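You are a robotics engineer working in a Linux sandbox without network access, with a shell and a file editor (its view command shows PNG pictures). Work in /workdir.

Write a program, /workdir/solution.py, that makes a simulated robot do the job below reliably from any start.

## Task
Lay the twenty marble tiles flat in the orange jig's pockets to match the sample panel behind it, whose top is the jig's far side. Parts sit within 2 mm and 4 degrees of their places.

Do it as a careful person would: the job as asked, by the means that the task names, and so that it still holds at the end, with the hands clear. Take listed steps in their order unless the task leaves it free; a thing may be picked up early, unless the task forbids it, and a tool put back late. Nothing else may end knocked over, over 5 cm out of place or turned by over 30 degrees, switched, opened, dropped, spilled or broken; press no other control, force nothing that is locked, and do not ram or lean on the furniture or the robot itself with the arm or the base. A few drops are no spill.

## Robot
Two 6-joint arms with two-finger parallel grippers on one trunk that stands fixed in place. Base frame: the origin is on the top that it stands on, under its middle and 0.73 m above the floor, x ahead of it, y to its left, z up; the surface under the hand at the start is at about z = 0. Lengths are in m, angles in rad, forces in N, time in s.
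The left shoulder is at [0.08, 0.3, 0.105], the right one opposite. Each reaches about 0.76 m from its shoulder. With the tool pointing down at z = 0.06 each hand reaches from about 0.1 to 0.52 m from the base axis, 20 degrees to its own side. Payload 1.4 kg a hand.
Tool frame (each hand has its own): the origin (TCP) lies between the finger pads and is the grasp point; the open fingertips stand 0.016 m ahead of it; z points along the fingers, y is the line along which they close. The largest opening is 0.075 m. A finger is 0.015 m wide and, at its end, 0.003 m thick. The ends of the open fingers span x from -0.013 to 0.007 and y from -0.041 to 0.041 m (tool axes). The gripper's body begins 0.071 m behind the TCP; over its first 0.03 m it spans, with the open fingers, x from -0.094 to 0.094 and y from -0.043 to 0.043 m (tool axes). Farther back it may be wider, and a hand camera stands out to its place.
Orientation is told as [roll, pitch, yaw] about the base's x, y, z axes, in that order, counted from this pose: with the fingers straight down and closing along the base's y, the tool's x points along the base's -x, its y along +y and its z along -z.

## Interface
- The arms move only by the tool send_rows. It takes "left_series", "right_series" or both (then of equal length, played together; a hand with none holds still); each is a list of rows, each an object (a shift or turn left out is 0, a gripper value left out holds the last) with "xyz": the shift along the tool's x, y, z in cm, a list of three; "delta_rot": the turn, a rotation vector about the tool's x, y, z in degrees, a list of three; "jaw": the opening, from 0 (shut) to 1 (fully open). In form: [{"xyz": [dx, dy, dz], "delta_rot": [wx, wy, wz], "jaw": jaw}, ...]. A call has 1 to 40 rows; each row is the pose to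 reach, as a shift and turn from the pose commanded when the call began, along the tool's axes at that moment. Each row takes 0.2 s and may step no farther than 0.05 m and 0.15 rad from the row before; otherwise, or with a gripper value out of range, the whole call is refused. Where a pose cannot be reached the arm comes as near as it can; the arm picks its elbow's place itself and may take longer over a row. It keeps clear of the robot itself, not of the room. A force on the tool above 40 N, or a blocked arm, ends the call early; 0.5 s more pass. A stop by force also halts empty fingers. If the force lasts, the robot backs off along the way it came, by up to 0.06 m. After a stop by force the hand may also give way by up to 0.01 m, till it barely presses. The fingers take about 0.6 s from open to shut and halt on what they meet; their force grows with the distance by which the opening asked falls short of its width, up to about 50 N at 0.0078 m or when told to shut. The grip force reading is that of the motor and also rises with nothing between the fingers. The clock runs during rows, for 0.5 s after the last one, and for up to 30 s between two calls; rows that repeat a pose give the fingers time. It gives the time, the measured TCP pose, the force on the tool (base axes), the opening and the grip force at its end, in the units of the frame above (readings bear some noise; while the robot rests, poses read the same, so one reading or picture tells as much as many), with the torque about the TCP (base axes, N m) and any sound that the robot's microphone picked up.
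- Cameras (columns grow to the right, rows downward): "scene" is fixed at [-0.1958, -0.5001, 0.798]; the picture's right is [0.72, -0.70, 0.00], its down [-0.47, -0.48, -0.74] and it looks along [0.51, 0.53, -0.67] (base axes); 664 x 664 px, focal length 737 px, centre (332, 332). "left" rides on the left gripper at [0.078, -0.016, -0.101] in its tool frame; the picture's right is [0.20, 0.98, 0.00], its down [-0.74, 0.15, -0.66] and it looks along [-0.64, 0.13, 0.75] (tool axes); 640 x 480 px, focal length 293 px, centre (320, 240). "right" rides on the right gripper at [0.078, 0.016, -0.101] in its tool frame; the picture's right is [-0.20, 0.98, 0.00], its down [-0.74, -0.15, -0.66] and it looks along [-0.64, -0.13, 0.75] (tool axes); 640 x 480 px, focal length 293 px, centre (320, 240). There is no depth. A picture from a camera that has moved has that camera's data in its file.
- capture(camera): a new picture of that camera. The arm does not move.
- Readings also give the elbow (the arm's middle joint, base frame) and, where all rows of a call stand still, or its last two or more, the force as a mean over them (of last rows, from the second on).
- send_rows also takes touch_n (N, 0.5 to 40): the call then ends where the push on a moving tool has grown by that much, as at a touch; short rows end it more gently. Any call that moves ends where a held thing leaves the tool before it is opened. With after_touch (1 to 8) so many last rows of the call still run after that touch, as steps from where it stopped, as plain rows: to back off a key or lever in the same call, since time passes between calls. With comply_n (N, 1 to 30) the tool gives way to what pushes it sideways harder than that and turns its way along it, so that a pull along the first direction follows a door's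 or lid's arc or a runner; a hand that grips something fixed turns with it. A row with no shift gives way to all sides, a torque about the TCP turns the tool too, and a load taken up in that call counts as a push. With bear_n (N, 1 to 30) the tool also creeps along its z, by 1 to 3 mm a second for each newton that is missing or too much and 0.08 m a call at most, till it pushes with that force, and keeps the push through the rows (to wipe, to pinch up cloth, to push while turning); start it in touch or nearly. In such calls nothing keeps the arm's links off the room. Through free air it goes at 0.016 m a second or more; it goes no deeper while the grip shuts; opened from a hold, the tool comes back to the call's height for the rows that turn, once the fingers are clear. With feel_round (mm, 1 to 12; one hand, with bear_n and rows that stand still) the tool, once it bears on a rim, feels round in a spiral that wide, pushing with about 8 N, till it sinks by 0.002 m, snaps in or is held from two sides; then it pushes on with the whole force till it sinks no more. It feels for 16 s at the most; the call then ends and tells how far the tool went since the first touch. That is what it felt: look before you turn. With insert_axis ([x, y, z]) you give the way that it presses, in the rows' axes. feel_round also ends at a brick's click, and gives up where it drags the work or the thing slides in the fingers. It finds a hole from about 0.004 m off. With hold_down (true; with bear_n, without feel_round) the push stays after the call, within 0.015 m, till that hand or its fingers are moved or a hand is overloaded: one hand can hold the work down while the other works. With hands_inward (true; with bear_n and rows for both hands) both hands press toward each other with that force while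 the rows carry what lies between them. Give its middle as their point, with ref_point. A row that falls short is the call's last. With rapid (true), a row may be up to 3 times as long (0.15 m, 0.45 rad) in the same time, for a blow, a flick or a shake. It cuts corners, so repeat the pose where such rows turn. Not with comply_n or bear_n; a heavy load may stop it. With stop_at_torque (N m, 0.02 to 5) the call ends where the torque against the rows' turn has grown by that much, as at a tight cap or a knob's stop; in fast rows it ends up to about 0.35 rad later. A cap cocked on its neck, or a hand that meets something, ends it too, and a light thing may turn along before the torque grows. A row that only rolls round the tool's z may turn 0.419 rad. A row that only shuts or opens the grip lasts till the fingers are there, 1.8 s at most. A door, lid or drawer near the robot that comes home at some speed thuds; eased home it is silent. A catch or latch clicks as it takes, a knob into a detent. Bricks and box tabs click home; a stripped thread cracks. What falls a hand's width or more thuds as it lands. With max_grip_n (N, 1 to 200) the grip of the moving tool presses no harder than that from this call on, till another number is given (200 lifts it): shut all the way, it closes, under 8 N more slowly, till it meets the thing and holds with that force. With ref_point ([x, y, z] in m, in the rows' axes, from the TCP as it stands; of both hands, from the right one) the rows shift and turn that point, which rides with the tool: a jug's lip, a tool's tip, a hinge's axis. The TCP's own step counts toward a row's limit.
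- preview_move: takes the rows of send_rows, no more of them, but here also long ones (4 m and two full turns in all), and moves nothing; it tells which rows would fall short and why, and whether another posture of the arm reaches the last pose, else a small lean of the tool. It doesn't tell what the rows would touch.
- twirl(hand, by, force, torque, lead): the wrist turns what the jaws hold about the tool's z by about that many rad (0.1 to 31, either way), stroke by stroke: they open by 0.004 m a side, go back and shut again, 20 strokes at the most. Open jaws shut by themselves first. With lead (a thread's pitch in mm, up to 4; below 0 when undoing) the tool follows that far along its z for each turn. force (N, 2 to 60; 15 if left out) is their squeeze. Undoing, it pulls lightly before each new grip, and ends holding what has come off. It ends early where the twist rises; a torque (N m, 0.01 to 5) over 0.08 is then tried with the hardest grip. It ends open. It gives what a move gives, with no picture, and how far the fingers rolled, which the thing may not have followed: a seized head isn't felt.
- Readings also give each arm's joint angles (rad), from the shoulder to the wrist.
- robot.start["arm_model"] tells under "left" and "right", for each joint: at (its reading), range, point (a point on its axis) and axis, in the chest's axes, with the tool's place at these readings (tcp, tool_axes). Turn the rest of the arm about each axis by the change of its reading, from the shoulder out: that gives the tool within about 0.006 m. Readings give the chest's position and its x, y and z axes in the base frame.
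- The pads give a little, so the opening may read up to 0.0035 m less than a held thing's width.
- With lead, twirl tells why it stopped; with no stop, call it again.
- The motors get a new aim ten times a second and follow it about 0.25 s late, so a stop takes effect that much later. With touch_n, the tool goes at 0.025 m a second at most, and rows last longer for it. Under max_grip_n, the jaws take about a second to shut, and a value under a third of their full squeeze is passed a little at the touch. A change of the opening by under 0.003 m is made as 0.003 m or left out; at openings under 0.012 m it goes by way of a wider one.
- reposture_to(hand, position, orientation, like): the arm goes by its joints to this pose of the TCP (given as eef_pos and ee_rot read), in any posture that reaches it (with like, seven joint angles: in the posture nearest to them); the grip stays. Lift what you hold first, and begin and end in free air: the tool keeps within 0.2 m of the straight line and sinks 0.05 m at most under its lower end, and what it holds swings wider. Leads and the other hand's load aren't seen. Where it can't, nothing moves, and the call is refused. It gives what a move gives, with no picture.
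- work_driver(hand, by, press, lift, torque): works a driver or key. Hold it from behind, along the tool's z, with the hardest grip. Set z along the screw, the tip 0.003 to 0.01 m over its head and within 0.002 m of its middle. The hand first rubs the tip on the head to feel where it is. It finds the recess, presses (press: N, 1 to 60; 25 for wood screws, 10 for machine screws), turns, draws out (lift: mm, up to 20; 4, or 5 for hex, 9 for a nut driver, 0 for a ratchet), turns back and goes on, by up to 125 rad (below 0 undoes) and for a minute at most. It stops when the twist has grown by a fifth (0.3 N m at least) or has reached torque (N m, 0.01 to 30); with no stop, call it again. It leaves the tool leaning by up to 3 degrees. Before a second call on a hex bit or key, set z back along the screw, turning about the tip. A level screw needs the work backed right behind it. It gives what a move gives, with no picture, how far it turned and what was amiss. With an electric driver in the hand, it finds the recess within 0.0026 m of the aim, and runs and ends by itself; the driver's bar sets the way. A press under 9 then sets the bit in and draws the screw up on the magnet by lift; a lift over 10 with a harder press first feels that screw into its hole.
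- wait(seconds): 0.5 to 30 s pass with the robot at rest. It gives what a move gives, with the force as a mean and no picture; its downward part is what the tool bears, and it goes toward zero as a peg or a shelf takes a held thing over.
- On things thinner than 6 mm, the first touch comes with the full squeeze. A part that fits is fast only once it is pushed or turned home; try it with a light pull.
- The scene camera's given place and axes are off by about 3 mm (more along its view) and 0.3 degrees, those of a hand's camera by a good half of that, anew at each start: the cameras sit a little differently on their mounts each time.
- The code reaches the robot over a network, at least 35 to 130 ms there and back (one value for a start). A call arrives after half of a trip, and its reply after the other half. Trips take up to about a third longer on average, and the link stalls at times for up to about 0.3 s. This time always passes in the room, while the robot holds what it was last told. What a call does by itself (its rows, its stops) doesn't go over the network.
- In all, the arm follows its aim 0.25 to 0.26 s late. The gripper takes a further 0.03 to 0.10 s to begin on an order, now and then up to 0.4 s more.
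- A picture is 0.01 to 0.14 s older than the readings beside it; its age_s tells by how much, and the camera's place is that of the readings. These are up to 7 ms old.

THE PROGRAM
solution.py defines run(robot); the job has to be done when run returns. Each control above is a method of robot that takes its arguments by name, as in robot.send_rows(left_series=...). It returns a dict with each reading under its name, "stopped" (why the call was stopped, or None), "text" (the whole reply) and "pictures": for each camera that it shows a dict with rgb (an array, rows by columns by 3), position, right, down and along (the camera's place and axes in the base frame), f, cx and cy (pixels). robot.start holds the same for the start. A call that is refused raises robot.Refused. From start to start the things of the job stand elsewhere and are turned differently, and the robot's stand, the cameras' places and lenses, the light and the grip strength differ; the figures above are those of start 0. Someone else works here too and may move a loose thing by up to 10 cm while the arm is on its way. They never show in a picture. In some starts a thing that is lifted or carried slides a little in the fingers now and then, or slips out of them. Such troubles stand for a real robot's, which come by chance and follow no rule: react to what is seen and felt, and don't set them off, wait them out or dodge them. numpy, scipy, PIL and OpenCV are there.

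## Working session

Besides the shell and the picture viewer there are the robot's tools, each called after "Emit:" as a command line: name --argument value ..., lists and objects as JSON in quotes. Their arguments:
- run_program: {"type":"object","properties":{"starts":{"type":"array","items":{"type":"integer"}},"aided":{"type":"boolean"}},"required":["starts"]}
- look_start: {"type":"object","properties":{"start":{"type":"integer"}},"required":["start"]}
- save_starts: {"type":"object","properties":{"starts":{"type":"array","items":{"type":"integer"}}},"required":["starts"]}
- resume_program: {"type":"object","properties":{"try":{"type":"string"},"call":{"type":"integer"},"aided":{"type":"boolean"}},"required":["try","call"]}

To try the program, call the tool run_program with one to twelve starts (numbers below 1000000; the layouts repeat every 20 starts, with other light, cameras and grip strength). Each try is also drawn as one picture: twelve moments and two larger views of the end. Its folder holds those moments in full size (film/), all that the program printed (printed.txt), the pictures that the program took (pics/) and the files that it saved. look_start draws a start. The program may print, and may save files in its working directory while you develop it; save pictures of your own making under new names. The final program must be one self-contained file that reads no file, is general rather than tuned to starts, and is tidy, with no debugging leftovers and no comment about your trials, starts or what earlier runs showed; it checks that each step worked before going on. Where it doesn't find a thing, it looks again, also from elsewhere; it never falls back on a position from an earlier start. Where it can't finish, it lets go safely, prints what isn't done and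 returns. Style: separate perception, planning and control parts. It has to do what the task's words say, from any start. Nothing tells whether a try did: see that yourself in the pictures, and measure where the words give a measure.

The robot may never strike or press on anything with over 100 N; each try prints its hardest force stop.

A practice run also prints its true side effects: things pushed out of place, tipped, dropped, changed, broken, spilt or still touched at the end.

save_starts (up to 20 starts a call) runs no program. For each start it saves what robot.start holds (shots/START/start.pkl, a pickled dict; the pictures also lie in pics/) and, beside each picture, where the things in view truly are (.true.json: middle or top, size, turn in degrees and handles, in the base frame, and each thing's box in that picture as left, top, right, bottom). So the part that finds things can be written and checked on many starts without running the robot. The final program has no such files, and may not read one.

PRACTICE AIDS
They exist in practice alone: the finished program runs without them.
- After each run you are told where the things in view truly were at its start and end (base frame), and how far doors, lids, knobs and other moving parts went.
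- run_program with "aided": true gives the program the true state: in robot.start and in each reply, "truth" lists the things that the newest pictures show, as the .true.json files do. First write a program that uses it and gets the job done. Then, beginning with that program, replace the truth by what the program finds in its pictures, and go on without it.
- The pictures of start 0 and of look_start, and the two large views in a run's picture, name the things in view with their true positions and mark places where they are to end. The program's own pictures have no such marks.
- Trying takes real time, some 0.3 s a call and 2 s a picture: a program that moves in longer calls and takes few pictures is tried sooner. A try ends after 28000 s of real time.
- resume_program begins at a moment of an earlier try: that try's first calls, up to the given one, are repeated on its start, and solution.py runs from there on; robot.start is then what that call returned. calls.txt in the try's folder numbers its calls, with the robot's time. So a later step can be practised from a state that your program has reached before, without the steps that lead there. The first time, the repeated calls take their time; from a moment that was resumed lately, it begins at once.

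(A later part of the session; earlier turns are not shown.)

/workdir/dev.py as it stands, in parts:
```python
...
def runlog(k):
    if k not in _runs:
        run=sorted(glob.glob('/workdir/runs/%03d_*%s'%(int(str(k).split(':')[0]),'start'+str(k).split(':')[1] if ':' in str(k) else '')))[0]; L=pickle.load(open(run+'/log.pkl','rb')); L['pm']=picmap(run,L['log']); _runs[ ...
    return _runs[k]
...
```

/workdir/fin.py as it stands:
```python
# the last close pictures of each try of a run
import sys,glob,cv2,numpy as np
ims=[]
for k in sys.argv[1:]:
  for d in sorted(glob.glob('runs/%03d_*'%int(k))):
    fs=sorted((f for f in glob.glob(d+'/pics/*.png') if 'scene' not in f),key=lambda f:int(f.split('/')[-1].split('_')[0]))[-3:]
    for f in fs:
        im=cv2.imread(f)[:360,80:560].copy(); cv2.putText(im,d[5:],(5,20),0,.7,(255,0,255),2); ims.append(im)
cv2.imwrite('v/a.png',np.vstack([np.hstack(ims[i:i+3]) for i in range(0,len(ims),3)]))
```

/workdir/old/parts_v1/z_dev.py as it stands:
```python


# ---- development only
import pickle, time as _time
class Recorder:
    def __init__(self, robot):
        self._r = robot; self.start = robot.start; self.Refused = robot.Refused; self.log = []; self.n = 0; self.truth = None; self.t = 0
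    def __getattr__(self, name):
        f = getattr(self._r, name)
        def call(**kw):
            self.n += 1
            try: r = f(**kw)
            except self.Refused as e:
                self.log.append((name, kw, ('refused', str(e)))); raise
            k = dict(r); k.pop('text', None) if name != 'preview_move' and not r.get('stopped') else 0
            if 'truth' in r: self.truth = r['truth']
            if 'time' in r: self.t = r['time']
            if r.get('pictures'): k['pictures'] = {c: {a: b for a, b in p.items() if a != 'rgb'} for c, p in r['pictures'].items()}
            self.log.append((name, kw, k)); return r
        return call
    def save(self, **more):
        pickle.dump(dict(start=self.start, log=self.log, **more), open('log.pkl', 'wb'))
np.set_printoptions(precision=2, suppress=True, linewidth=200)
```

```bash
cd /workdir; cat parts/z_dev.py; cat ev.sh; ./ev.sh 15 | cut -c1-170 | head -230
```

```text
# ---- development only
import pickle, time as _time, traceback
class Recorder:
    def __init__(self, robot):
        self._r = robot; self.start = robot.start; self.Refused = robot.Refused; self.log = []; self.n = 0; self.truth = None; self.t = 0
    def __getattr__(self, name):
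        f = getattr(self._r, name)
        def call(**kw):
            self.n += 1
            try: r = f(**kw)
            except self.Refused as e:
                self.log.append((name, kw, ('refused', str(e)))); raise
            k = dict(r); k.pop('text', None) if name != 'preview_move' and not r.get('stopped') else 0
            if 'truth' in r: self.truth = r['truth']
            if 'time' in r: self.t = r['time']
            if r.get('pictures'): k['pictures'] = {c: {a: b for a, b in p.items() if a != 'rgb'} for c, p in r['pictures'].items()}
            self.log.append((name, kw, k)); return r
        return call
np.set_printoptions(precision=2, suppress=True, linewidth=200)
_D = dict(states={}, rec=None, lays=0, picks=0)
def _say(*a): print(f"[{_D['rec'].n} {_D['rec'].t:.0f}s]", *a, flush=True)
def _u(step): return np.round(np.r_[step[:3] / MM, step[3:] / DEG], 1).tolist()
def _pk(t): return (t.colour, t.pose.copy(), t.prior, t.support, t.seen, t.size)
def _wrap(cls, name, before=None, after=None):
    f = getattr(cls, name)
    def g(self, *a, **k):
        c = before(self, *a, **k) if before else None
        r = f(self, *a, **k)
        if after: after(self, c, r, *a, **k)
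        return r
    setattr(cls, name, g)
def _study_before(b, view, held=None, *a, **k):
    H = _D['job'].hands[_D['job'].active]
    _D['states'][_D['rec'].n] = dict(prior=view.prior, jig=b.jig, loose=[_pk(t) for t in b.loose], laid={p: _pk(t) for p, t in b.laid.items()},
        held=_pk(H.load_in_world()) if held else None, hands={s: dict(mount=h.mount, opening=h.opening, pose=h.pose) for s, h in _D['job'].hands.items()}, pattern=b.pattern)
def _study_after(b, c, r, view, held=None, *a, **k):
    s = _D['states'][_D['rec'].n]; s['pose'] = view.pose
    _say('   look inn', _u(difference(view.pose, view.prior[0])), 'jig %d/%.2f' % pooled_support([view] + list(b.laid.values())),
         'meas', None if r is None else len(r), 'loose', len(b.loose),
         (f'held {held.support:.2f}/{held.match:.2f} ' + str(_u(difference(view.prior[0] @ inverse(view.pose) @ held.pose, s['held'][1])))
          + (' SLID' if not np.allclose(held.prior[0], s['held'][1]) else '')) if held else '')
_wrap(Bench, 'study', _study_before, _study_after)
def _doubts(b): return ' '.join('%d:%+.1f%s' % (POCKETS.index(p), t.seating, 'M' if t.is_missing else '') for p, t in b.laid.items() if t.seating < PLAIN_SEATING or t.is_missing)
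_wrap(Bench, 'weigh_laid', None, lambda b, c, r, *a: _doubts(b) and _say('     doubt', _doubts(b)))
def _tile(t): return '%s %s %s yaw %d tilt %d' % (t.colour, np.round(np.array(t.size) / MM).astype(int).tolist(), t.pose[:3, 3].round(3).tolist(), round(yaw_of(t.pose) / DEG), round(np.arccos(min(t.pose[2, 2], 1)) / DEG))
_wrap(Job, 'pick', lambda j, m: _say('PICK', m.side, _tile(m.tile), 'w', round(grip_width(m.tile, m.grasp) / MM),
      'tilt', round(np.arccos(min(1, -m.grasp[2, 2])) / DEG), 'rim', m.by_rim, 'pocket', POCKETS.index(m.pocket)))
_wrap(Job, 'lay', lambda j, h, *a: _say('LAY', POCKETS.index(j.move.pocket)), lambda j, c, r, h, *a: _say('  laid', len(j.bench.laid), 'seating %.1f' % j.bench.laid[j.move.pocket].seating, _u(difference(j.bench.laid[j.move.pocket].likeliest, j.bench.laid[j.move.pocket].pose))))
_wrap(Job, 'put_down', None, lambda j, c, r, h: _say('PUT', _tile((j.fallen or j.bench.loose)[-1])))
_wrap(Job, 'drag', lambda j, d: _say('DRAG', d.side, _tile(d.tile), d.shift, 'tilt', round(np.arccos(min(1, -d.press[2, 2])) / DEG)))
_wrap(Job, 'rescue', lambda j, m: _say('RESCUE', m.side, _tile(m.tile), 'w', round(grip_width(m.tile, m.grasp) / MM), 'tip', (apply(m.tile.pose @ m.grasp, [0, 0, TIP]) / MM).round().tolist(), 'tilt', round(np.arccos(min(1, -(m.tile.pose @ m.grasp)[2, 2])) / DEG)))
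_wrap(Job, 'nip_home', lambda j, t: _say('NIP', t.nips, _tile(t), '%.1f' % t.seating, _u(difference(t.likeliest, t.pose))), lambda j, c, r, t: _say('  nipped %.1f' % t.seating, t.nips, _u(difference(t.likeliest, t.pose))))
_wrap(Job, 'hunt', lambda j, t, r: _say('HUNT', _tile(t), r), lambda j, c, r, *a: _say('  hunted', r))
_wrap(Job, 'inspect', lambda j: _say('INSPECT'), lambda j, c, r: _say('  inspected', ' '.join('%.0f' % j.bench.laid[p].seating for p in POCKETS)))
_wrap(Job, 'ease_in', lambda j, h, p: _say('  ease from', _u(difference(h.pose @ h.load.pose, p))), lambda j, c, r, h, p: _say('  eased', r, _u(difference(h.pose @ h.load.pose, p))))
_wrap(Job, 'looks_round', lambda j: _say('SEARCH', [_tile(t) for t in j.bench.loose]))
_wrap(Job, 'survey', None, lambda j, c, r: _say('SURVEYED', j.bench.jig[:2, 3].round(4), round(yaw_of(j.bench.jig) / DEG, 2), ''.join(c[0] for c in j.bench.pattern.values()), len(j.bench.loose)))
_wrap(Job, '__init__', lambda j, r: _D.update(job=j))
_wrap(Hand, 'check_mount', None, lambda h, c, r, p: h.mount_quality < 9 and _say('   mount', h.side, round(h.mount_quality, 2), _u(difference(h.mount, h.stated_mount))))
_wrap(Calibration, 'learn', lambda c, m, v: _say('   align inn', _u(difference(v.pose, v.prior[0])), v.seen, round(v.support, 2)) if _D['rec'].n not in _D['states'] else 0)
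_wrap(Setback, '__init__', lambda s, *a: _say('SETBACK', *a))
_find_stray = find_stray
def find_stray(views, *a):
    t0 = _time.process_time(); t = _find_stray(views, *a); _say('   stray', len(views), t and (_tile(t), round(t.match, 2)), 'cpu %.1f' % (_time.process_time() - t0)); return t
class _Cap(Exception): pass
def _cap(j):
    if _D['rec'].t > _D.get('cap', 1700): _say('CAP'); j.setbacks = 999
_wrap(Job, 'step', None, lambda j, c, r: _cap(j))
_run = run
def run(robot):
    rec = _D['rec'] = Recorder(robot); t0 = _time.process_time()
    try: _run(rec)
    except Exception: traceback.print_exc(); print(traceback.format_exc())
    finally:
        _say('END cpu', round(_time.process_time() - t0))
        pickle.dump(dict(start=rec.start, log=rec.log, states=_D['states']), open('log.pkl', 'wb'))
#!/bin/bash
for d in runs/$(printf %03d $1)_*; do echo "== $d"; grep "SETBACK\|HUNT\|hunted\|stray\|NIP\|nipped\|RESCUE\|PUT\|DRAG\|SEARCH\|SURVEYED\|inspected\|Not done\|Stopped\|Error\|END\|CAP\|eased False\|mount" $d/printed.txt | grep -v "^Setback" | cut -c1-${2:-170}; done
== runs/015_start20
[0 0s]    mount left 0.85 [1.9, -1.5, -1.8, -0.0, -0.0, 0.0]
[0 0s]    mount right 0.83 [-0.0, -1.2, -1.9, -0.0, -0.0, 0.0]
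[6 12s] SETBACK the jig can't be found
Stopped: the jig can't be found
Not done: no tile is laid
[6 12s] END cpu 2
== runs/015_start21
[0 0s]    mount left 0.87 [2.2, 0.5, -1.4, 0.0, -0.0, -0.0]
[0 0s]    mount right 0.8 [1.7, 0.0, -0.3, -0.0, -0.0, 0.0]
[5 18s]    mount right 0.86 [1.8, -0.0, -0.3, -0.0, -0.0, -0.1]
[10 32s]    mount left 0.87 [2.2, 0.5, -1.4, 0.0, -0.0, -0.0]
[12 34s] SURVEYED [ 0.35 -0.04] 0.1 wwwwrggggyggggywwwwr 19
[254 391s]   eased False [-0.0, -0.2, 4.5, 0.6, 0.0, 0.2]
[262 400s] NIP [] green [57, 27, 15] [0.426, -0.102, 0.016] yaw 90 tilt 0 -3.9 [0.0, -2.8, 2.6, -5.4, -0.0, 0.0]
[278 418s]   nipped -0.2 [True] [-0.3, -0.0, 2.4, -0.0, 10.6, 0.0]
[284 438s] NIP [True] green [57, 27, 15] [0.426, -0.102, 0.016] yaw 90 tilt 0 -0.7 [-0.3, -0.0, 2.4, -0.0, 10.6, 0.0]
[297 451s]   nipped -1.4 [True, False] [-1.7, -2.5, 5.0, 0.0, 0.0, 0.0]
[348 535s] SETBACK a red tile slipped out of the fingers
[350 538s] HUNT red [27, 27, 15] [0.314, -0.09, 0.047] yaw 1 tilt 0 0.075
[354 548s]    stray 2 ('red [27, 27, 15] [0.345, -0.124, 0.02] yaw 60 tilt 4', np.float64(0.38)) cpu 3.1
[354 548s]   hunted True
[354 548s] RESCUE right red [27, 27, 15] [0.345, -0.124, 0.02] yaw 60 tilt 4 w 27 tip [345.0, -124.0, 20.0] tilt 0
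[368 574s] PUT red [27, 27, 15] [0.192, -0.082, 0.008] yaw 40 tilt 0
[369 576s] HUNT red [27, 27, 15] [0.192, -0.082, 0.008] yaw 40 tilt 0 0.075
[371 582s]   hunted True
[423 661s]   eased False [-0.2, -0.1, 4.6, 0.4, 0.1, -0.3]
[433 672s]   eased False [-0.4, 0.2, 5.3, 0.3, -0.5, 0.1]
[442 681s]   eased False [-1.0, 0.5, 5.5, 0.6, 0.0, 0.0]
[448 692s] NIP [] white [57, 27, 15] [0.276, -0.072, 0.016] yaw 90 tilt 0 -3.9 [-0.4, -1.8, 2.6, -5.4, -0.0, 0.0]
[459 705s]   nipped 2.7 [True] [-0.0, 0.4, 0.0, 0.0, 0.0, 0.0]
[532 815s] NIP [] green [57, 27, 15] [0.381, -0.117, 0.016] yaw 0 tilt 0 -5.2 [-2.8, 0.8, 2.6, -0.0, 5.4, -0.0]
[538 823s] SETBACK stopped in row 1 (right hand): the held thing left the tool; the commanded pose is now the measured one
[538 823s] NIP [True] green [57, 27, 15] [0.381, -0.117, 0.016] yaw 0 tilt 0 -2.7 [-1.8, 0.4, 2.6, -0.0, 5.4, -0.0]
[553 840s]   nipped 2.1 [True, False] [0.4, 0.8, 0.0, 0.0, 0.0, 0.0]
[731 1100s]   inspected 9 5 6 7 4 6 8 6 7 6 6 9 5 5 7 6 9 8 5 7
[732 1106s] END cpu 164
== runs/015_start22
[0 0s]    mount left 0.79 [-0.1, 0.5, 0.7, -0.0, -0.0, 0.1]
[0 0s]    mount right 0.77 [-0.4, 0.3, 0.4, -0.1, -0.0, 0.0]
[5 21s]    mount right 0.82 [-0.3, 0.2, 0.3, -0.1, -0.1, 0.0]
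[10 38s]    mount left 0.79 [-0.1, 0.5, 0.7, -0.0, -0.0, 0.1]
[12 40s] SURVEYED [0.34 0.16] -0.18 wwwwrggggyggggywwwwr 19
[67 148s] SETBACK a white tile isn't where it was
[101 212s]   eased False [0.9, -0.3, 5.0, -0.1, -0.6, -0.1]
[217 396s] SETBACK there is no room to take a green tile this way
[241 445s] SETBACK there is no room to take a white tile this way
[413 707s] SETBACK the left hand fell short
[436 743s]   eased False [0.7, 1.5, 5.6, 0.7, -0.4, -0.0]
[442 750s]   eased False [-0.4, 1.0, 5.0, 0.7, 0.1, 0.1]
[455 766s]   eased False [-0.1, 1.9, 5.3, 0.7, -0.3, 0.2]
[459 770s] NIP [] white [57, 27, 15] [0.283, 0.082, 0.016] yaw 0 tilt 0 -2.6 [0.4, 0.3, 2.4, 10.6, -0.0, 0.0]
[470 792s]   nipped 3.1 [False] [0.4, -0.4, 0.0, 0.0, 0.0, 0.0]
[472 798s] SETBACK there is no room to take a green tile this way
[497 835s]   eased False [2.4, 0.8, 4.9, 0.1, -0.6, 0.4]
[511 862s] SETBACK the right hand fell short
[536 904s]   eased False [0.1, 1.5, 5.2, 0.7, -0.3, 0.0]
[544 914s]   eased False [1.4, 1.9, 5.1, 0.9, -0.7, 0.1]
[605 1012s] PUT red [27, 27, 15] [0.182, 0.117, 0.008] yaw 0 tilt 0
[636 1082s]   inspected 8 6 9 6 6 5 5 11 6 7 6 8 6 6 5 6 9 9 6 7
[637 1087s] END cpu 156
== runs/015_start23
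[0 0s]    mount left 0.84 [-0.1, 2.7, 0.8, -0.0, -0.0, -0.0]
[0 0s]    mount right 0.7 [3.0, 0.3, -0.5, -0.1, -0.0, 0.0]
[5 21s]    mount right 0.82 [3.4, 0.2, -1.2, 0.1, -0.0, -0.2]
[10 36s]    mount left 0.84 [-0.1, 2.7, 0.8, -0.0, -0.0, -0.0]
[12 37s] SURVEYED [0.35 0.04] 0.1 wwwwrggggyggggywwwwr 18
[53 114s] SETBACK a green tile isn't where it was
[198 345s] SETBACK a white tile slipped out of the fingers
[199 347s] HUNT white [57, 27, 15] [0.155, -0.019, 0.044] yaw 103 tilt 1 0.075
[201 349s]   hunted True
[465 732s] SETBACK a white tile isn't where it was
[467 737s] SETBACK a white tile isn't where it was
[515 821s] SETBACK a white tile isn't where it was
[515 821s] SEARCH []
[516 823s] SETBACK the right hand fell short
[516 823s] SEARCH []
[520 837s] SETBACK there is no room to take a white tile this way
[541 872s] PUT white [57, 27, 15] [0.194, 0.025, 0.008] yaw -160 tilt 0
[559 901s] SETBACK the held tile can't be made out
[561 911s] SETBACK a white tile slipped out of the fingers
[562 913s] HUNT white [57, 27, 15] [0.256, 0.034, 0.042] yaw -132 tilt 0 0.075
[566 926s]    stray 2 ('white [57, 27, 15] [0.273, 0.035, 0.031] yaw 36 tilt 1', np.float64(0.65)) cpu 15.6
[566 926s]   hunted True
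[566 926s] RESCUE left white [57, 27, 15] [0.273, 0.035, 0.031] yaw 36 tilt 1 w 27 tip [273.0, 35.0, 30.0] tilt 0
[573 957s] SETBACK a white tile slipped out of the fingers
[574 960s] HUNT white [57, 27, 15] [0.195, 0.024, 0.047] yaw 40 tilt 0 0.075
[576 967s]   hunted True
[610 1038s]   inspected 10 7 9 5 3 6 7 6 7 7 7 9 8 8 8 8 8 9 11 8
[611 1045s] END cpu 174
== runs/015_start24
[0 0s]    mount left 0.89 [4.9, -0.7, -5.7, 0.0, -0.0, -0.0]
[0 0s]    mount right 0.71 [2.8, 2.0, -2.6, -0.1, -0.0, 0.0]
[5 21s]    mount right 0.8 [2.9, 2.1, -2.8, -0.1, -0.0, 0.0]
[10 37s]    mount left 0.89 [4.9, -0.7, -5.7, 0.0, -0.0, -0.0]
[12 39s] SURVEYED [0.36 0.16] -0.22 wwwwrggggyggggywwwwr 20
[374 631s] SETBACK a white tile slipped out of the fingers
[375 633s] HUNT white [57, 27, 15] [0.437, 0.065, 0.061] yaw 118 tilt 9 0.075
[377 642s]   hunted True
[405 690s] SETBACK a yellow tile isn't where it was
[527 862s] PUT yellow [27, 27, 15] [0.399, -0.003, 0.008] yaw 120 tilt 0
[535 884s] SETBACK a yellow tile slipped out of the fingers
[536 886s] HUNT yellow [27, 27, 15] [0.398, -0.003, 0.042] yaw 122 tilt 0 0.075
[539 890s]   hunted True
[548 904s] SETBACK a yellow tile slipped out of the fingers
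[550 907s] HUNT yellow [27, 27, 15] [0.388, -0.01, 0.045] yaw 40 tilt 0 0.075
[552 914s]   hunted True
[587 963s] SETBACK a white tile isn't where it was
[590 970s] SETBACK there is no room to take a white tile this way
[610 1004s] PUT white [57, 27, 15] [0.402, 0.317, 0.008] yaw -160 tilt 0
[631 1035s] SEARCH []
[650 1074s] PUT white [57, 27, 15] [0.378, -0.004, 0.008] yaw -160 tilt 0
[667 1104s] SETBACK the fingers didn't get hold of a white tile
[677 1126s] SETBACK a white tile slipped out of the fingers
[678 1128s] HUNT white [57, 27, 15] [0.388, 0.141, 0.045] yaw -51 tilt 0 0.075
[682 1139s]    stray 2 ('white [57, 27, 15] [0.388, 0.129, 0.031] yaw 115 tilt 0', np.float64(0.73)) cpu 18.1
[682 1139s]   hunted True
[682 1139s] RESCUE left white [57, 27, 15] [0.388, 0.129, 0.031] yaw 115 tilt 0 w 27 tip [388.0, 129.0, 29.0] tilt 0
[698 1190s] PUT white [57, 27, 15] [0.401, 0.316, 0.008] yaw -160 tilt 0
[699 1193s] HUNT white [57, 27, 15] [0.401, 0.316, 0.008] yaw -160 tilt 0 0.075
[701 1197s]   hunted True
[734 1260s]   inspected 10 7 5 8 3 6 5 5 6 3 5 7 6 11 6 7 10 3 11 4
[735 1266s] END cpu 203
== runs/015_start25
[0 0s]    mount left 0.83 [-0.7, 1.7, 1.6, 0.1, -0.0, -0.1]
[0 0s]    mount right 0.8 [-1.3, -1.2, -2.2, -0.1, -0.0, 0.1]
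[8 23s]    mount right 0.84 [-1.2, -1.2, -2.3, -0.0, -0.1, 0.0]
[13 36s]    mount left 0.83 [-0.7, 1.7, 1.6, 0.1, -0.0, -0.1]
[15 38s] SURVEYED [ 0.35 -0.05] -0.02 wwwwrggggyggggywwwwr 19
[46 83s] SETBACK a yellow tile isn't where it was
[125 198s]   eased False [-0.1, -0.8, 4.8, -0.6, -0.0, -0.2]
[137 210s]   eased False [0.3, -1.0, 5.3, -0.3, -0.3, 0.0]
[189 282s] NIP [] green [57, 27, 15] [0.274, 0.013, 0.016] yaw 90 tilt 0 -3.8 [-1.7, 1.7, 5.0, 0.0, 0.0, 0.0]
[200 302s]   nipped -0.9 [False] [0.3, -0.8, 2.4, -0.0, -10.6, 0.0]
[347 524s] NIP [] white [57, 27, 15] [0.379, -0.032, 0.016] yaw 0 tilt 0 -4.3 [1.1, 0.8, 2.6, -0.0, -4.9, -0.0]
[359 539s]   nipped 2.9 [True] [-0.4, 0.4, 0.0, 0.0, 0.0, 0.0]
[553 789s] SETBACK the left hand fell short
[570 810s] SETBACK the fingers didn't get hold of a white tile
[574 821s] SETBACK there is no room to take a white tile this way
[620 891s] PUT white [57, 27, 15] [0.49, -0.188, 0.008] yaw -100 tilt 0
[648 941s]   inspected 8 5 6 7 3 9 6 6 7 7 4 7 6 7 6 6 5 9 9 4
[649 947s] END cpu 134
== runs/015_start27
[0 0s]    mount left 0.72 [1.8, -0.3, -2.1, 0.0, -0.0, -0.0]
[0 0s]    mount right 0.77 [-1.2, 0.2, 3.8, -0.1, -0.0, 0.0]
[5 18s]    mount right 0.78 [-1.1, 0.1, 3.7, -0.1, -0.0, -0.0]
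[10 29s]    mount left 0.82 [1.8, -0.2, -2.0, 0.1, -0.0, -0.1]
[14 35s] SURVEYED [0.29 0.09] -0.05 wwwwrggggyggggywwwwr 13
[24 51s] SETBACK the fingers didn't get hold of a white tile
[513 766s] SETBACK there is no room to take a yellow tile this way
[515 780s] SETBACK the left hand fell short
[519 787s] SETBACK the left hand fell short
[524 791s] SETBACK the left hand fell short
[564 836s] DRAG left white [57, 27, 15] [0.145, 0.279, 0.008] yaw 114 tilt 0 [0.06 0.   0.  ] tilt 40
[600 905s]   inspected 9 10 8 6 3 6 3 8 4 3 8 6 9 6 6 7 10 4 10 5
[601 910s] END cpu 129
== runs/015_start28
[0 0s]    mount left 0.84 [1.5, -0.7, -2.8, 0.0, -0.0, 0.0]
[0 0s]    mount right 0.79 [2.6, 0.7, -4.2, -0.1, -0.0, 0.1]
[11 34s]    mount right 0.79 [2.6, 0.7, -4.2, -0.1, -0.0, 0.1]
[16 45s]    mount left 0.84 [1.5, -0.7, -2.8, 0.0, -0.0, 0.0]
[18 46s] SURVEYED [0.34 0.01] 0.51 wwwwrggggyggggywwwwr 17
[153 258s] NIP [] green [57, 27, 15] [0.356, -0.024, 0.016] yaw 91 tilt 0 -2.6 [-1.0, -0.0, 2.6, -0.1, 11.5, -0.0]
[169 286s]   nipped -0.7 [False] [-1.7, -1.7, 5.0, 0.0, 0.0, 0.0]
[461 695s] SETBACK a white tile slipped out of the fingers
[463 698s] HUNT white [57, 27, 15] [0.416, 0.034, 0.026] yaw 91 tilt 2 0.075
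[467 711s]    stray 2 ('white [57, 27, 15] [0.415, 0.034, 0.018] yaw 90 tilt 6', np.float64(0.49)) cpu 15.0
[467 711s]   hunted True
[487 756s] NIP [] white [57, 27, 15] [0.415, 0.036, 0.016] yaw 91 tilt 0 -21.5 [-0.8, -1.8, 2.6, -5.4, -0.0, -0.0]
[498 770s]   nipped 2.9 [True] [-0.8, -0.0, 0.0, 0.0, 0.0, 0.0]
[554 839s] SETBACK the left hand is held off its place
[597 918s]   inspected 10 6 7 7 6 6 7 7 7 7 8 6 6 8 6 6 11 7 7 6
[598 925s] END cpu 154
== runs/015_start31
[0 0s]    mount left 0.81 [0.7, 0.4, -3.7, -0.0, -0.0, 0.0]
[0 0s]    mount right 0.76 [2.3, -0.4, -0.0, -0.1, -0.0, 0.1]
[5 21s]    mount right 0.81 [2.4, -0.5, -0.1, -0.1, -0.0, 0.0]
[10 34s]    mount left 0.81 [0.7, 0.4, -3.7, -0.0, -0.0, 0.0]
[12 36s] SURVEYED [0.35 0.25] -0.17 wwwwrggggyggggywwwwr 19
[135 241s] NIP [] red [27, 27, 15] [0.399, 0.295, 0.016] yaw 0 tilt 0 -4.0 [-0.0, -0.3, 2.4, -10.6, 0.0, 0.0]
[148 258s]   nipped -0.3 [False] [-0.9, 1.1, 2.6, 10.6, -0.8, 1.2]
[407 670s]   eased False [-0.8, 0.4, 5.5, 0.3, -0.3, 0.4]
[438 712s]   eased False [-0.4, 0.8, 6.0, 0.7, -0.3, 0.2]
[442 719s]   eased False [-0.1, -0.4, 6.2, -0.1, -0.3, 0.1]
[559 877s]   inspected 14 6 6 10 5 5 8 9 8 5 8 6 6 5 7 6 11 4 12 5
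[560 882s] END cpu 130
== runs/015_start32
[0 0s]    mount left 0.77 [0.6, -0.5, -0.8, -0.0, -0.0, 0.0]
[0 0s]    mount right 0.84 [-0.9, -1.3, 2.2, -0.1, -0.0, 0.1]
[5 20s]    mount right 0.84 [-0.9, -1.3, 2.2, -0.1, -0.0, 0.1]
[10 36s]    mount left 0.82 [0.6, -0.4, -0.7, 0.0, -0.1, 0.0]
[12 38s] SURVEYED [0.34 0.15] -0.08 wwwwrggggyggggywwwwr 20
[162 288s] NIP [] white [57, 27, 15] [0.313, 0.133, 0.016] yaw 0 tilt 0 -5.9 [1.8, -0.7, 2.8, -1.0, -5.3, -1.2]
[173 303s]   nipped 2.1 [True] [-0.4, 0.0, 0.0, 0.0, 0.0, 0.0]
[396 634s] SETBACK the right hand fell short
[444 704s]   eased False [0.2, 2.6, 5.2, 0.8, -0.3, 0.1]
[452 714s]   eased False [0.4, 1.3, 4.6, 0.8, -0.8, -0.0]
[462 725s]   eased False [1.5, 1.2, 5.8, 0.7, -0.7, 0.0]
[466 729s] NIP [] white [57, 27, 15] [0.268, 0.118, 0.016] yaw 90 tilt 0 -5.8 [0.8, 1.7, 5.0, 0.0, 0.0, 1.2]
[478 755s]   nipped -3.5 [False] [0.4, 2.8, 2.6, 5.4, -0.0, -0.0]
[478 755s] NIP [False] white [57, 27, 15] [0.268, 0.118, 0.016] yaw 90 tilt 0 -3.5 [0.4, 2.8, 2.6, 5.4, -0.0, -0.0]
[489 769s]   nipped 2.9 [False, True] [0.4, -0.4, 0.0, 0.0, 0.0, 0.0]
[491 778s] SETBACK the right hand fell short
[519 819s]   eased False [-0.5, 1.5, 4.5, 0.3, -0.0, -0.3]
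[528 829s]   eased False [1.9, 1.2, 8.5, 0.8, -0.8, 0.2]
[535 838s]   eased False [-1.0, 1.4, 4.9, 0.5, -0.0, -0.1]
[539 841s] NIP [] white [57, 27, 15] [0.328, 0.088, 0.016] yaw 90 tilt 0 -6.9 [0.4, 2.8, 2.6, 5.4, -0.0, -0.0]
[552 864s]   nipped 2.4 [True] [0.4, -0.0, 0.0, 0.0, 0.0, 0.0]
[554 874s] SETBACK the right hand fell short
[594 953s] PUT white [57, 27, 15] [0.384, 0.308, 0.008] yaw -160 tilt 0
[609 984s]   eased False [-0.5, -0.4, 4.5, -0.0, -0.0, -0.2]
[625 1016s]   inspected 12 11 6 9 4 5 6 8 7 3 7 7 6 12 6 13 5 4 5 5
[626 1021s] END cpu 148
```

```bash
cd /workdir; python fin.py 15
```

```text
Traceback (most recent call last):
  File "/workdir/fin.py", line 9, in <module>
    cv2.imwrite('v/a.png',np.vstack([np.hstack(ims[i:i+3]) for i in range(0,len(ims),3)]))
                          ~~~~~~~~~^^^^^^^^^^^^^^^^^^^^^^^^^^^^^^^^^^^^^^^^^^^^^^^^^^^^^^
ValueError: all the input array dimensions except for the concatenation axis must match exactly, but along dimension 1, the array at index 0 has size 1440 and the array at index 9 has size 960
```

```bash
cd /workdir; cat fin.py; cat > t39.py <<'E'
from dev import *
for k in ['14:30','15:22','15:23','15:25','15:27','15:32']:
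    L=runlog(k)
    for n,(name,kw,r) in enumerate(L['log'],1):
        if isinstance(r,dict) and any('out of reach' in x for x in r):
            side='left' if 'left_series' in kw else 'right'
            print(k,n,side,len(kw[side+'_series']),[ (x,r[x]) for x in r if 'out of reach' in x], 'pos',r[side+'_eef_pos'],'rot',r[side+'_ee_rot'],'q',r[side+'_joint angles'])
E
python t39.py | cut -c1-700
```

```text
# the last close pictures of each try of a run
import sys,glob,cv2,numpy as np
ims=[]
for k in sys.argv[1:]:
  for d in sorted(glob.glob('runs/%03d_*'%int(k))):
    fs=sorted((f for f in glob.glob(d+'/pics/*.png') if 'scene' not in f),key=lambda f:int(f.split('/')[-1].split('_')[0]))[-3:]
    for f in fs:
        im=cv2.imread(f)[:360,80:560].copy(); cv2.putText(im,d[5:],(5,20),0,.7,(255,0,255),2); ims.append(im)
cv2.imwrite('v/a.png',np.vstack([np.hstack(ims[i:i+3]) for i in range(0,len(ims),3)]))
14:30 574 left 7 [('left hand out of reach, approached as far as the arm can', "row 7 (row 7: the arm can't take that pose from this posture; short by 0.003 m and 0.0 rad)")] pos [0.5467, 0.0585, 0.0556] rot [-0.016, -0.414, 0.286] q [0.492, 1.166, 0.0, 0.295, 1.368, 1.845, 0.731]
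15:22 413 left 5 [('left hand out of reach, approached as far as the arm can', "row 3 (row 3: the arm would meet the robot's body; short by 0.006 m and 0.0 rad)")] pos [0.1388, 0.4297, 0.0398] rot [0.023, 0.085, 0.927] q [-0.979, -0.152, 0.0, 2.33, 1.047, 1.599, -0.052]
15:22 511 right 33 [('right hand out of reach, approached as far as the arm can', 'row 27 (row 27: joint 4 at its end (1 is at the shoulder); short by 0.011 m and 0.052 rad)')] pos [0.3623, -0.1865, 0.1784] rot [-0.018, -0.051, 1.506] q [0.459, 0.264, 0.0, 1.304, 1.534, 1.536, -1.045]
15:23 516 right 2 [('right hand out of reach, approached as far as the arm can', 'row 2 (row 2: joint 4 at its end (1 is at the shoulder); short by 0.006 m and 0.0 rad)')] pos [0.5314, -0.1832, 0.0618] rot [0.007, -0.148, 0.3] q [0.243, 1.086, 0.0, 0.41, 1.496, 1.555, -0.058]
15:25 553 left 5 [('left hand out of reach, approached as far as the arm can', "row 3 (row 3: the arm would meet the robot's body; short by 0.006 m and 0.0 rad)")] pos [0.1275, -0.1753, 0.0491] rot [-0.028, -0.194, -0.53] q [1.405, 0.866, 0.0, 0.874, 1.255, 1.7, 0.862]
15:27 515 left 29 [('left hand out of reach, approached as far as the arm can', "row 27 (row 27: the arm would meet the robot's body; short by 0.024 m and 0.035 rad)")] pos [0.0879, -0.1453, 0.0684] rot [-0.036, -0.327, -0.656] q [1.518, 0.579, 0.0, 1.288, 1.031, 1.792, 0.831]
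15:27 519 left 5 [('left hand out of reach, approached as far as the arm can', "row 2 (row 2: the arm would meet the robot's body; short by 0.006 m and 0.0 rad)")] pos [0.0367, -0.1592, 0.0501] rot [-0.019, -0.386, -2.314] q [1.585, 0.623, 0.0, 1.299, 0.939, 1.302, -0.695]
15:27 524 left 5 [('left hand out of reach, approached as far as the arm can', "row 2 (row 2: the arm would meet the robot's body; short by 0.007 m and 0.0 rad)")] pos [0.034, -0.1581, 0.0506] rot [-0.021, -0.295, -2.309] q [1.613, 0.693, 0.0, 1.171, 1.063, 1.368, -0.677]
15:32 396 right 30 [('right hand out of reach, approached as far as the arm can', 'row 19 (row 19: joint 4 at its end (1 is at the shoulder); short by 0.021 m and 0.105 rad)')] pos [0.3485, -0.3057, 0.1662] rot [0.035, 0.0, 0.579] q [0.04, 0.237, 0.0, 1.396, 1.527, 1.539, -0.539]
15:32 491 right 33 [('right hand out of reach, approached as far as the arm can', 'row 19 (row 19: joint 4 at its end (1 is at the shoulder); short by 0.009 m and 0.052 rad)')] pos [0.3449, -0.3717, 0.1661] rot [0.04, -0.011, 0.653] q [-0.157, 0.229, 0.0, 1.403, 1.531, 1.536, -0.812]
15:32 554 right 33 [('right hand out of reach, approached as far as the arm can', 'row 20 (row 20: joint 4 at its end (1 is at the shoulder); short by 0.009 m and 0.052 rad)')] pos [0.3555, -0.3375, 0.1662] rot [0.04, -0.012, 0.786] q [-0.038, 0.243, 0.0, 1.386, 1.534, 1.534, -0.824]
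```

```bash
cd /workdir; sed -i 's/    for f in fs:/    for f in fs if len(fs)==3 else []:/' fin.py; python fin.py 15; awk -F'[][ ]' '$2>=425 && $2<=540' runs/015_start32/printed.txt | cut -c1-200; cat t20.py
```

```text
[425 675s]    look inn [-0.5, 1.1, -0.8, -0.5, -0.3, 0.0] jig 0/0.00 meas 3 loose 4 
[425 675s]      doubt 17:+1.2
[429 680s]    look inn [-0.3, 0.2, 0.3, -0.1, -0.1, 0.0] jig 0/0.00 meas 3 loose 4 
[429 680s]      doubt 17:+1.2
[431 684s] LAY 18
[434 692s]    look inn [1.2, -0.7, -2.5, -0.2, 0.7, -0.1] jig 647/0.98 meas 0 loose 3 held 0.72/0.08 [0.5, -0.0, -0.1, -0.0, -0.5, 0.3]
[434 692s]      doubt 17:-0.0
[443 700s]    look inn [-0.2, 0.4, 0.5, -0.1, 0.1, 0.1] jig 685/0.97 meas 0 loose 3 held 0.94/0.08 [0.0, 0.1, -0.6, 0.1, 0.3, 0.2]
[443 700s]   ease from [0.5, 0.5, 9.6, -0.2, 0.8, 0.2]
[444 704s]   eased False [0.2, 2.6, 5.2, 0.8, -0.3, 0.1]
[446 705s]    look inn [0.3, 0.2, -0.3, -0.1, 0.1, -0.0] jig 694/0.98 meas 0 loose 3 held 0.95/0.10 [-0.0, -0.0, -0.4, 0.2, 1.4, 0.2]
[448 707s]    look inn [0.2, -0.2, 0.0, -0.0, -0.0, -0.0] jig 686/0.97 meas 0 loose 3 held 0.98/0.12 [0.2, -0.2, -0.1, 0.2, 1.2, 0.3]
[451 709s]    look inn [0.6, -0.2, -0.7, -0.0, 0.1, -0.1] jig 692/0.98 meas 0 loose 3 held 0.94/0.09 [0.2, -0.3, 0.0, 0.1, 0.9, 0.3]
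[451 709s]   ease from [0.6, 0.7, 8.0, -0.3, -0.5, 0.1]
[452 714s]   eased False [0.4, 1.3, 4.6, 0.8, -0.8, -0.0]
[455 716s]    look inn [-0.4, 0.2, 0.5, 0.0, -0.1, 0.0] jig 697/0.98 meas 0 loose 3 held 0.97/0.09 [0.3, -0.3, 0.1, 0.2, 1.1, 0.3]
[458 718s]    look inn [-1.0, 0.4, -0.3, -0.0, 0.1, 0.1] jig 693/0.98 meas 0 loose 3 held 0.95/0.06 [-0.1, -0.1, -0.4, 0.2, 1.6, 0.3]
[461 720s]    look inn [0.8, -0.4, 0.6, 0.0, -0.0, -0.1] jig 684/0.99 meas 0 loose 3 held 0.95/0.13 [0.2, -0.2, 0.0, 0.2, 1.1, 0.3]
[461 720s]   ease from [1.7, 0.3, 9.0, -0.3, -0.4, -0.1]
[462 725s]   eased False [1.5, 1.2, 5.8, 0.7, -0.7, 0.0]
[466 729s]    look inn [-0.2, 0.1, -0.5, -0.0, -0.1, -0.0] jig 685/0.92 meas 0 loose 3 
[466 729s]      doubt 18:-5.8
[466 729s]   laid 17 seating -5.8 [0.8, 1.7, 5.0, 0.0, 0.0, 1.2]
[466 729s] NIP [] white [57, 27, 15] [0.268, 0.118, 0.016] yaw 90 tilt 0 -5.8 [0.8, 1.7, 5.0, 0.0, 0.0, 1.2]
[470 746s]    look inn [-0.4, 0.7, -0.3, -0.0, -0.1, -0.0] jig 892/0.94 meas 0 loose 3 
[470 746s]      doubt 18:-10.7
[472 747s]    look inn [0.2, -0.7, 0.7, 0.1, 0.1, -0.2] jig 886/0.93 meas 0 loose 3 
[472 747s]      doubt 18:-14.7
[478 755s]    look inn [0.0, 0.2, -0.6, -0.0, -0.1, 0.1] jig 902/0.93 meas 0 loose 3 
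[478 755s]      doubt 18:-3.5
[478 755s]   nipped -3.5 [False] [0.4, 2.8, 2.6, 5.4, -0.0, -0.0]
[478 755s] NIP [False] white [57, 27, 15] [0.268, 0.118, 0.016] yaw 90 tilt 0 -3.5 [0.4, 2.8, 2.6, 5.4, -0.0, -0.0]
[480 760s]    look inn [0.3, -0.4, -0.3, 0.2, 0.0, 0.1] jig 547/0.87 meas 0 loose 3 
[480 760s]      doubt 18:-14.4
[482 761s]    look inn [0.0, -0.1, 0.2, 0.1, -0.0, 0.0] jig 548/0.86 meas 0 loose 3 
[482 761s]      doubt 18:-24.4
[489 769s]    look inn [0.6, -0.0, -0.3, 0.0, -0.0, 0.1] jig 510/0.98 meas 0 loose 3 
[489 769s]   nipped 2.9 [False, True] [0.4, -0.4, 0.0, 0.0, 0.0, 0.0]
[489 769s] PICK right white [57, 27, 15] [0.44, -0.172, 0.007] yaw 90 tilt 0 w 27 tilt 10 rim True pocket 16
[491 778s] SETBACK the right hand fell short
[491 778s] PICK right white [57, 27, 15] [0.44, -0.172, 0.007] yaw 90 tilt 0 w 27 tilt 10 rim True pocket 16
[493 784s]    look inn [0.4, 0.3, -0.7, -0.2, 0.2, 0.0] jig 97/0.99 meas 2 loose 3 
[497 788s]    look inn [-0.2, 0.1, 0.3, -0.0, -0.2, -0.0] jig 97/0.99 meas 2 loose 3 
[502 792s]    look inn [-0.1, -0.1, 0.1, 0.1, -0.0, -0.0] jig 97/0.99 meas 2 loose 3 
[505 798s] LAY 16
[507 804s]    look inn [-0.8, 1.0, 0.2, -0.3, -0.2, -0.0] jig 488/0.90 meas 1 loose 2 held 1.00/0.79 [-0.6, -0.7, 0.5, -0.7, -0.3, -0.1]
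[512 810s]    look inn [0.3, 0.1, 1.1, -0.2, 0.0, 0.1] jig 487/0.90 meas 0 loose 2 held 0.98/0.75 [-0.5, -0.8, 0.5, -1.1, -0.5, -0.2]
[515 812s]    look inn [0.9, -0.4, 0.1, -0.0, 0.0, 0.0] jig 473/0.92 meas 0 loose 2 held 1.00/0.77 [-0.5, -0.8, 0.5, -1.0, -0.4, -0.1]
[518 814s]    look inn [-0.1, 0.2, 0.1, 0.0, -0.0, 0.0] jig 501/0.89 meas 0 loose 2 held 1.00/0.76 [-0.5, -0.8, 0.4, -1.0, -0.3, -0.2]
[518 814s]   ease from [0.1, 0.9, 10.0, 0.1, -0.1, 0.3]
[519 819s]   eased False [-0.5, 1.5, 4.5, 0.3, -0.0, -0.3]
[527 824s]    look inn [-0.2, 0.0, 0.0, -0.1, -0.0, 0.0] jig 477/0.89 meas 0 loose 2 held 1.00/0.74 [-0.4, -0.6, 0.8, 1.3, -0.4, -0.4]
[527 824s]   ease from [-0.2, 0.5, 8.5, 2.1, -0.1, 0.2]
[528 829s]   eased False [1.9, 1.2, 8.5, 0.8, -0.8, 0.2]
[534 833s]    look inn [-0.5, 0.3, -0.1, -0.0, 0.0, -0.0] jig 481/0.88 meas 0 loose 2 held 1.00/0.74 [-0.4, -0.6, 0.9, 0.9, -0.4, -0.4]
[534 833s]   ease from [-0.1, 0.2, 8.3, -0.8, 0.0, -0.2]
[535 838s]   eased False [-1.0, 1.4, 4.9, 0.5, -0.0, -0.1]
[539 841s]    look inn [0.0, -0.3, 0.0, 0.0, -0.1, -0.1] jig 685/0.87 meas 0 loose 2 
[539 841s]      doubt 16:-6.9
[539 841s]   laid 18 seating -6.9 [0.4, 2.8, 2.6, 5.4, -0.0, -0.0]
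[539 841s] NIP [] white [57, 27, 15] [0.328, 0.088, 0.016] yaw 90 tilt 0 -6.9 [0.4, 2.8, 2.6, 5.4, -0.0, -0.0]
# show pictures of a run by call number: python t20.py RUN n n n ...
from dev import *
L=runlog(sys.argv[1]); pm=L['pm']
ims=[]
for n in map(int,sys.argv[2:]):
    im=cv2.imread(pm[n])
    im=cv2.resize(im,(640,640))[80:560] if im.shape[0]!=480 else im
    im=im[:400].copy(); cv2.putText(im,str(n),(5,20),0,.7,(255,0,255),2); ims.append(im)
sheet(ims,3 if len(ims)>4 else 2)
```

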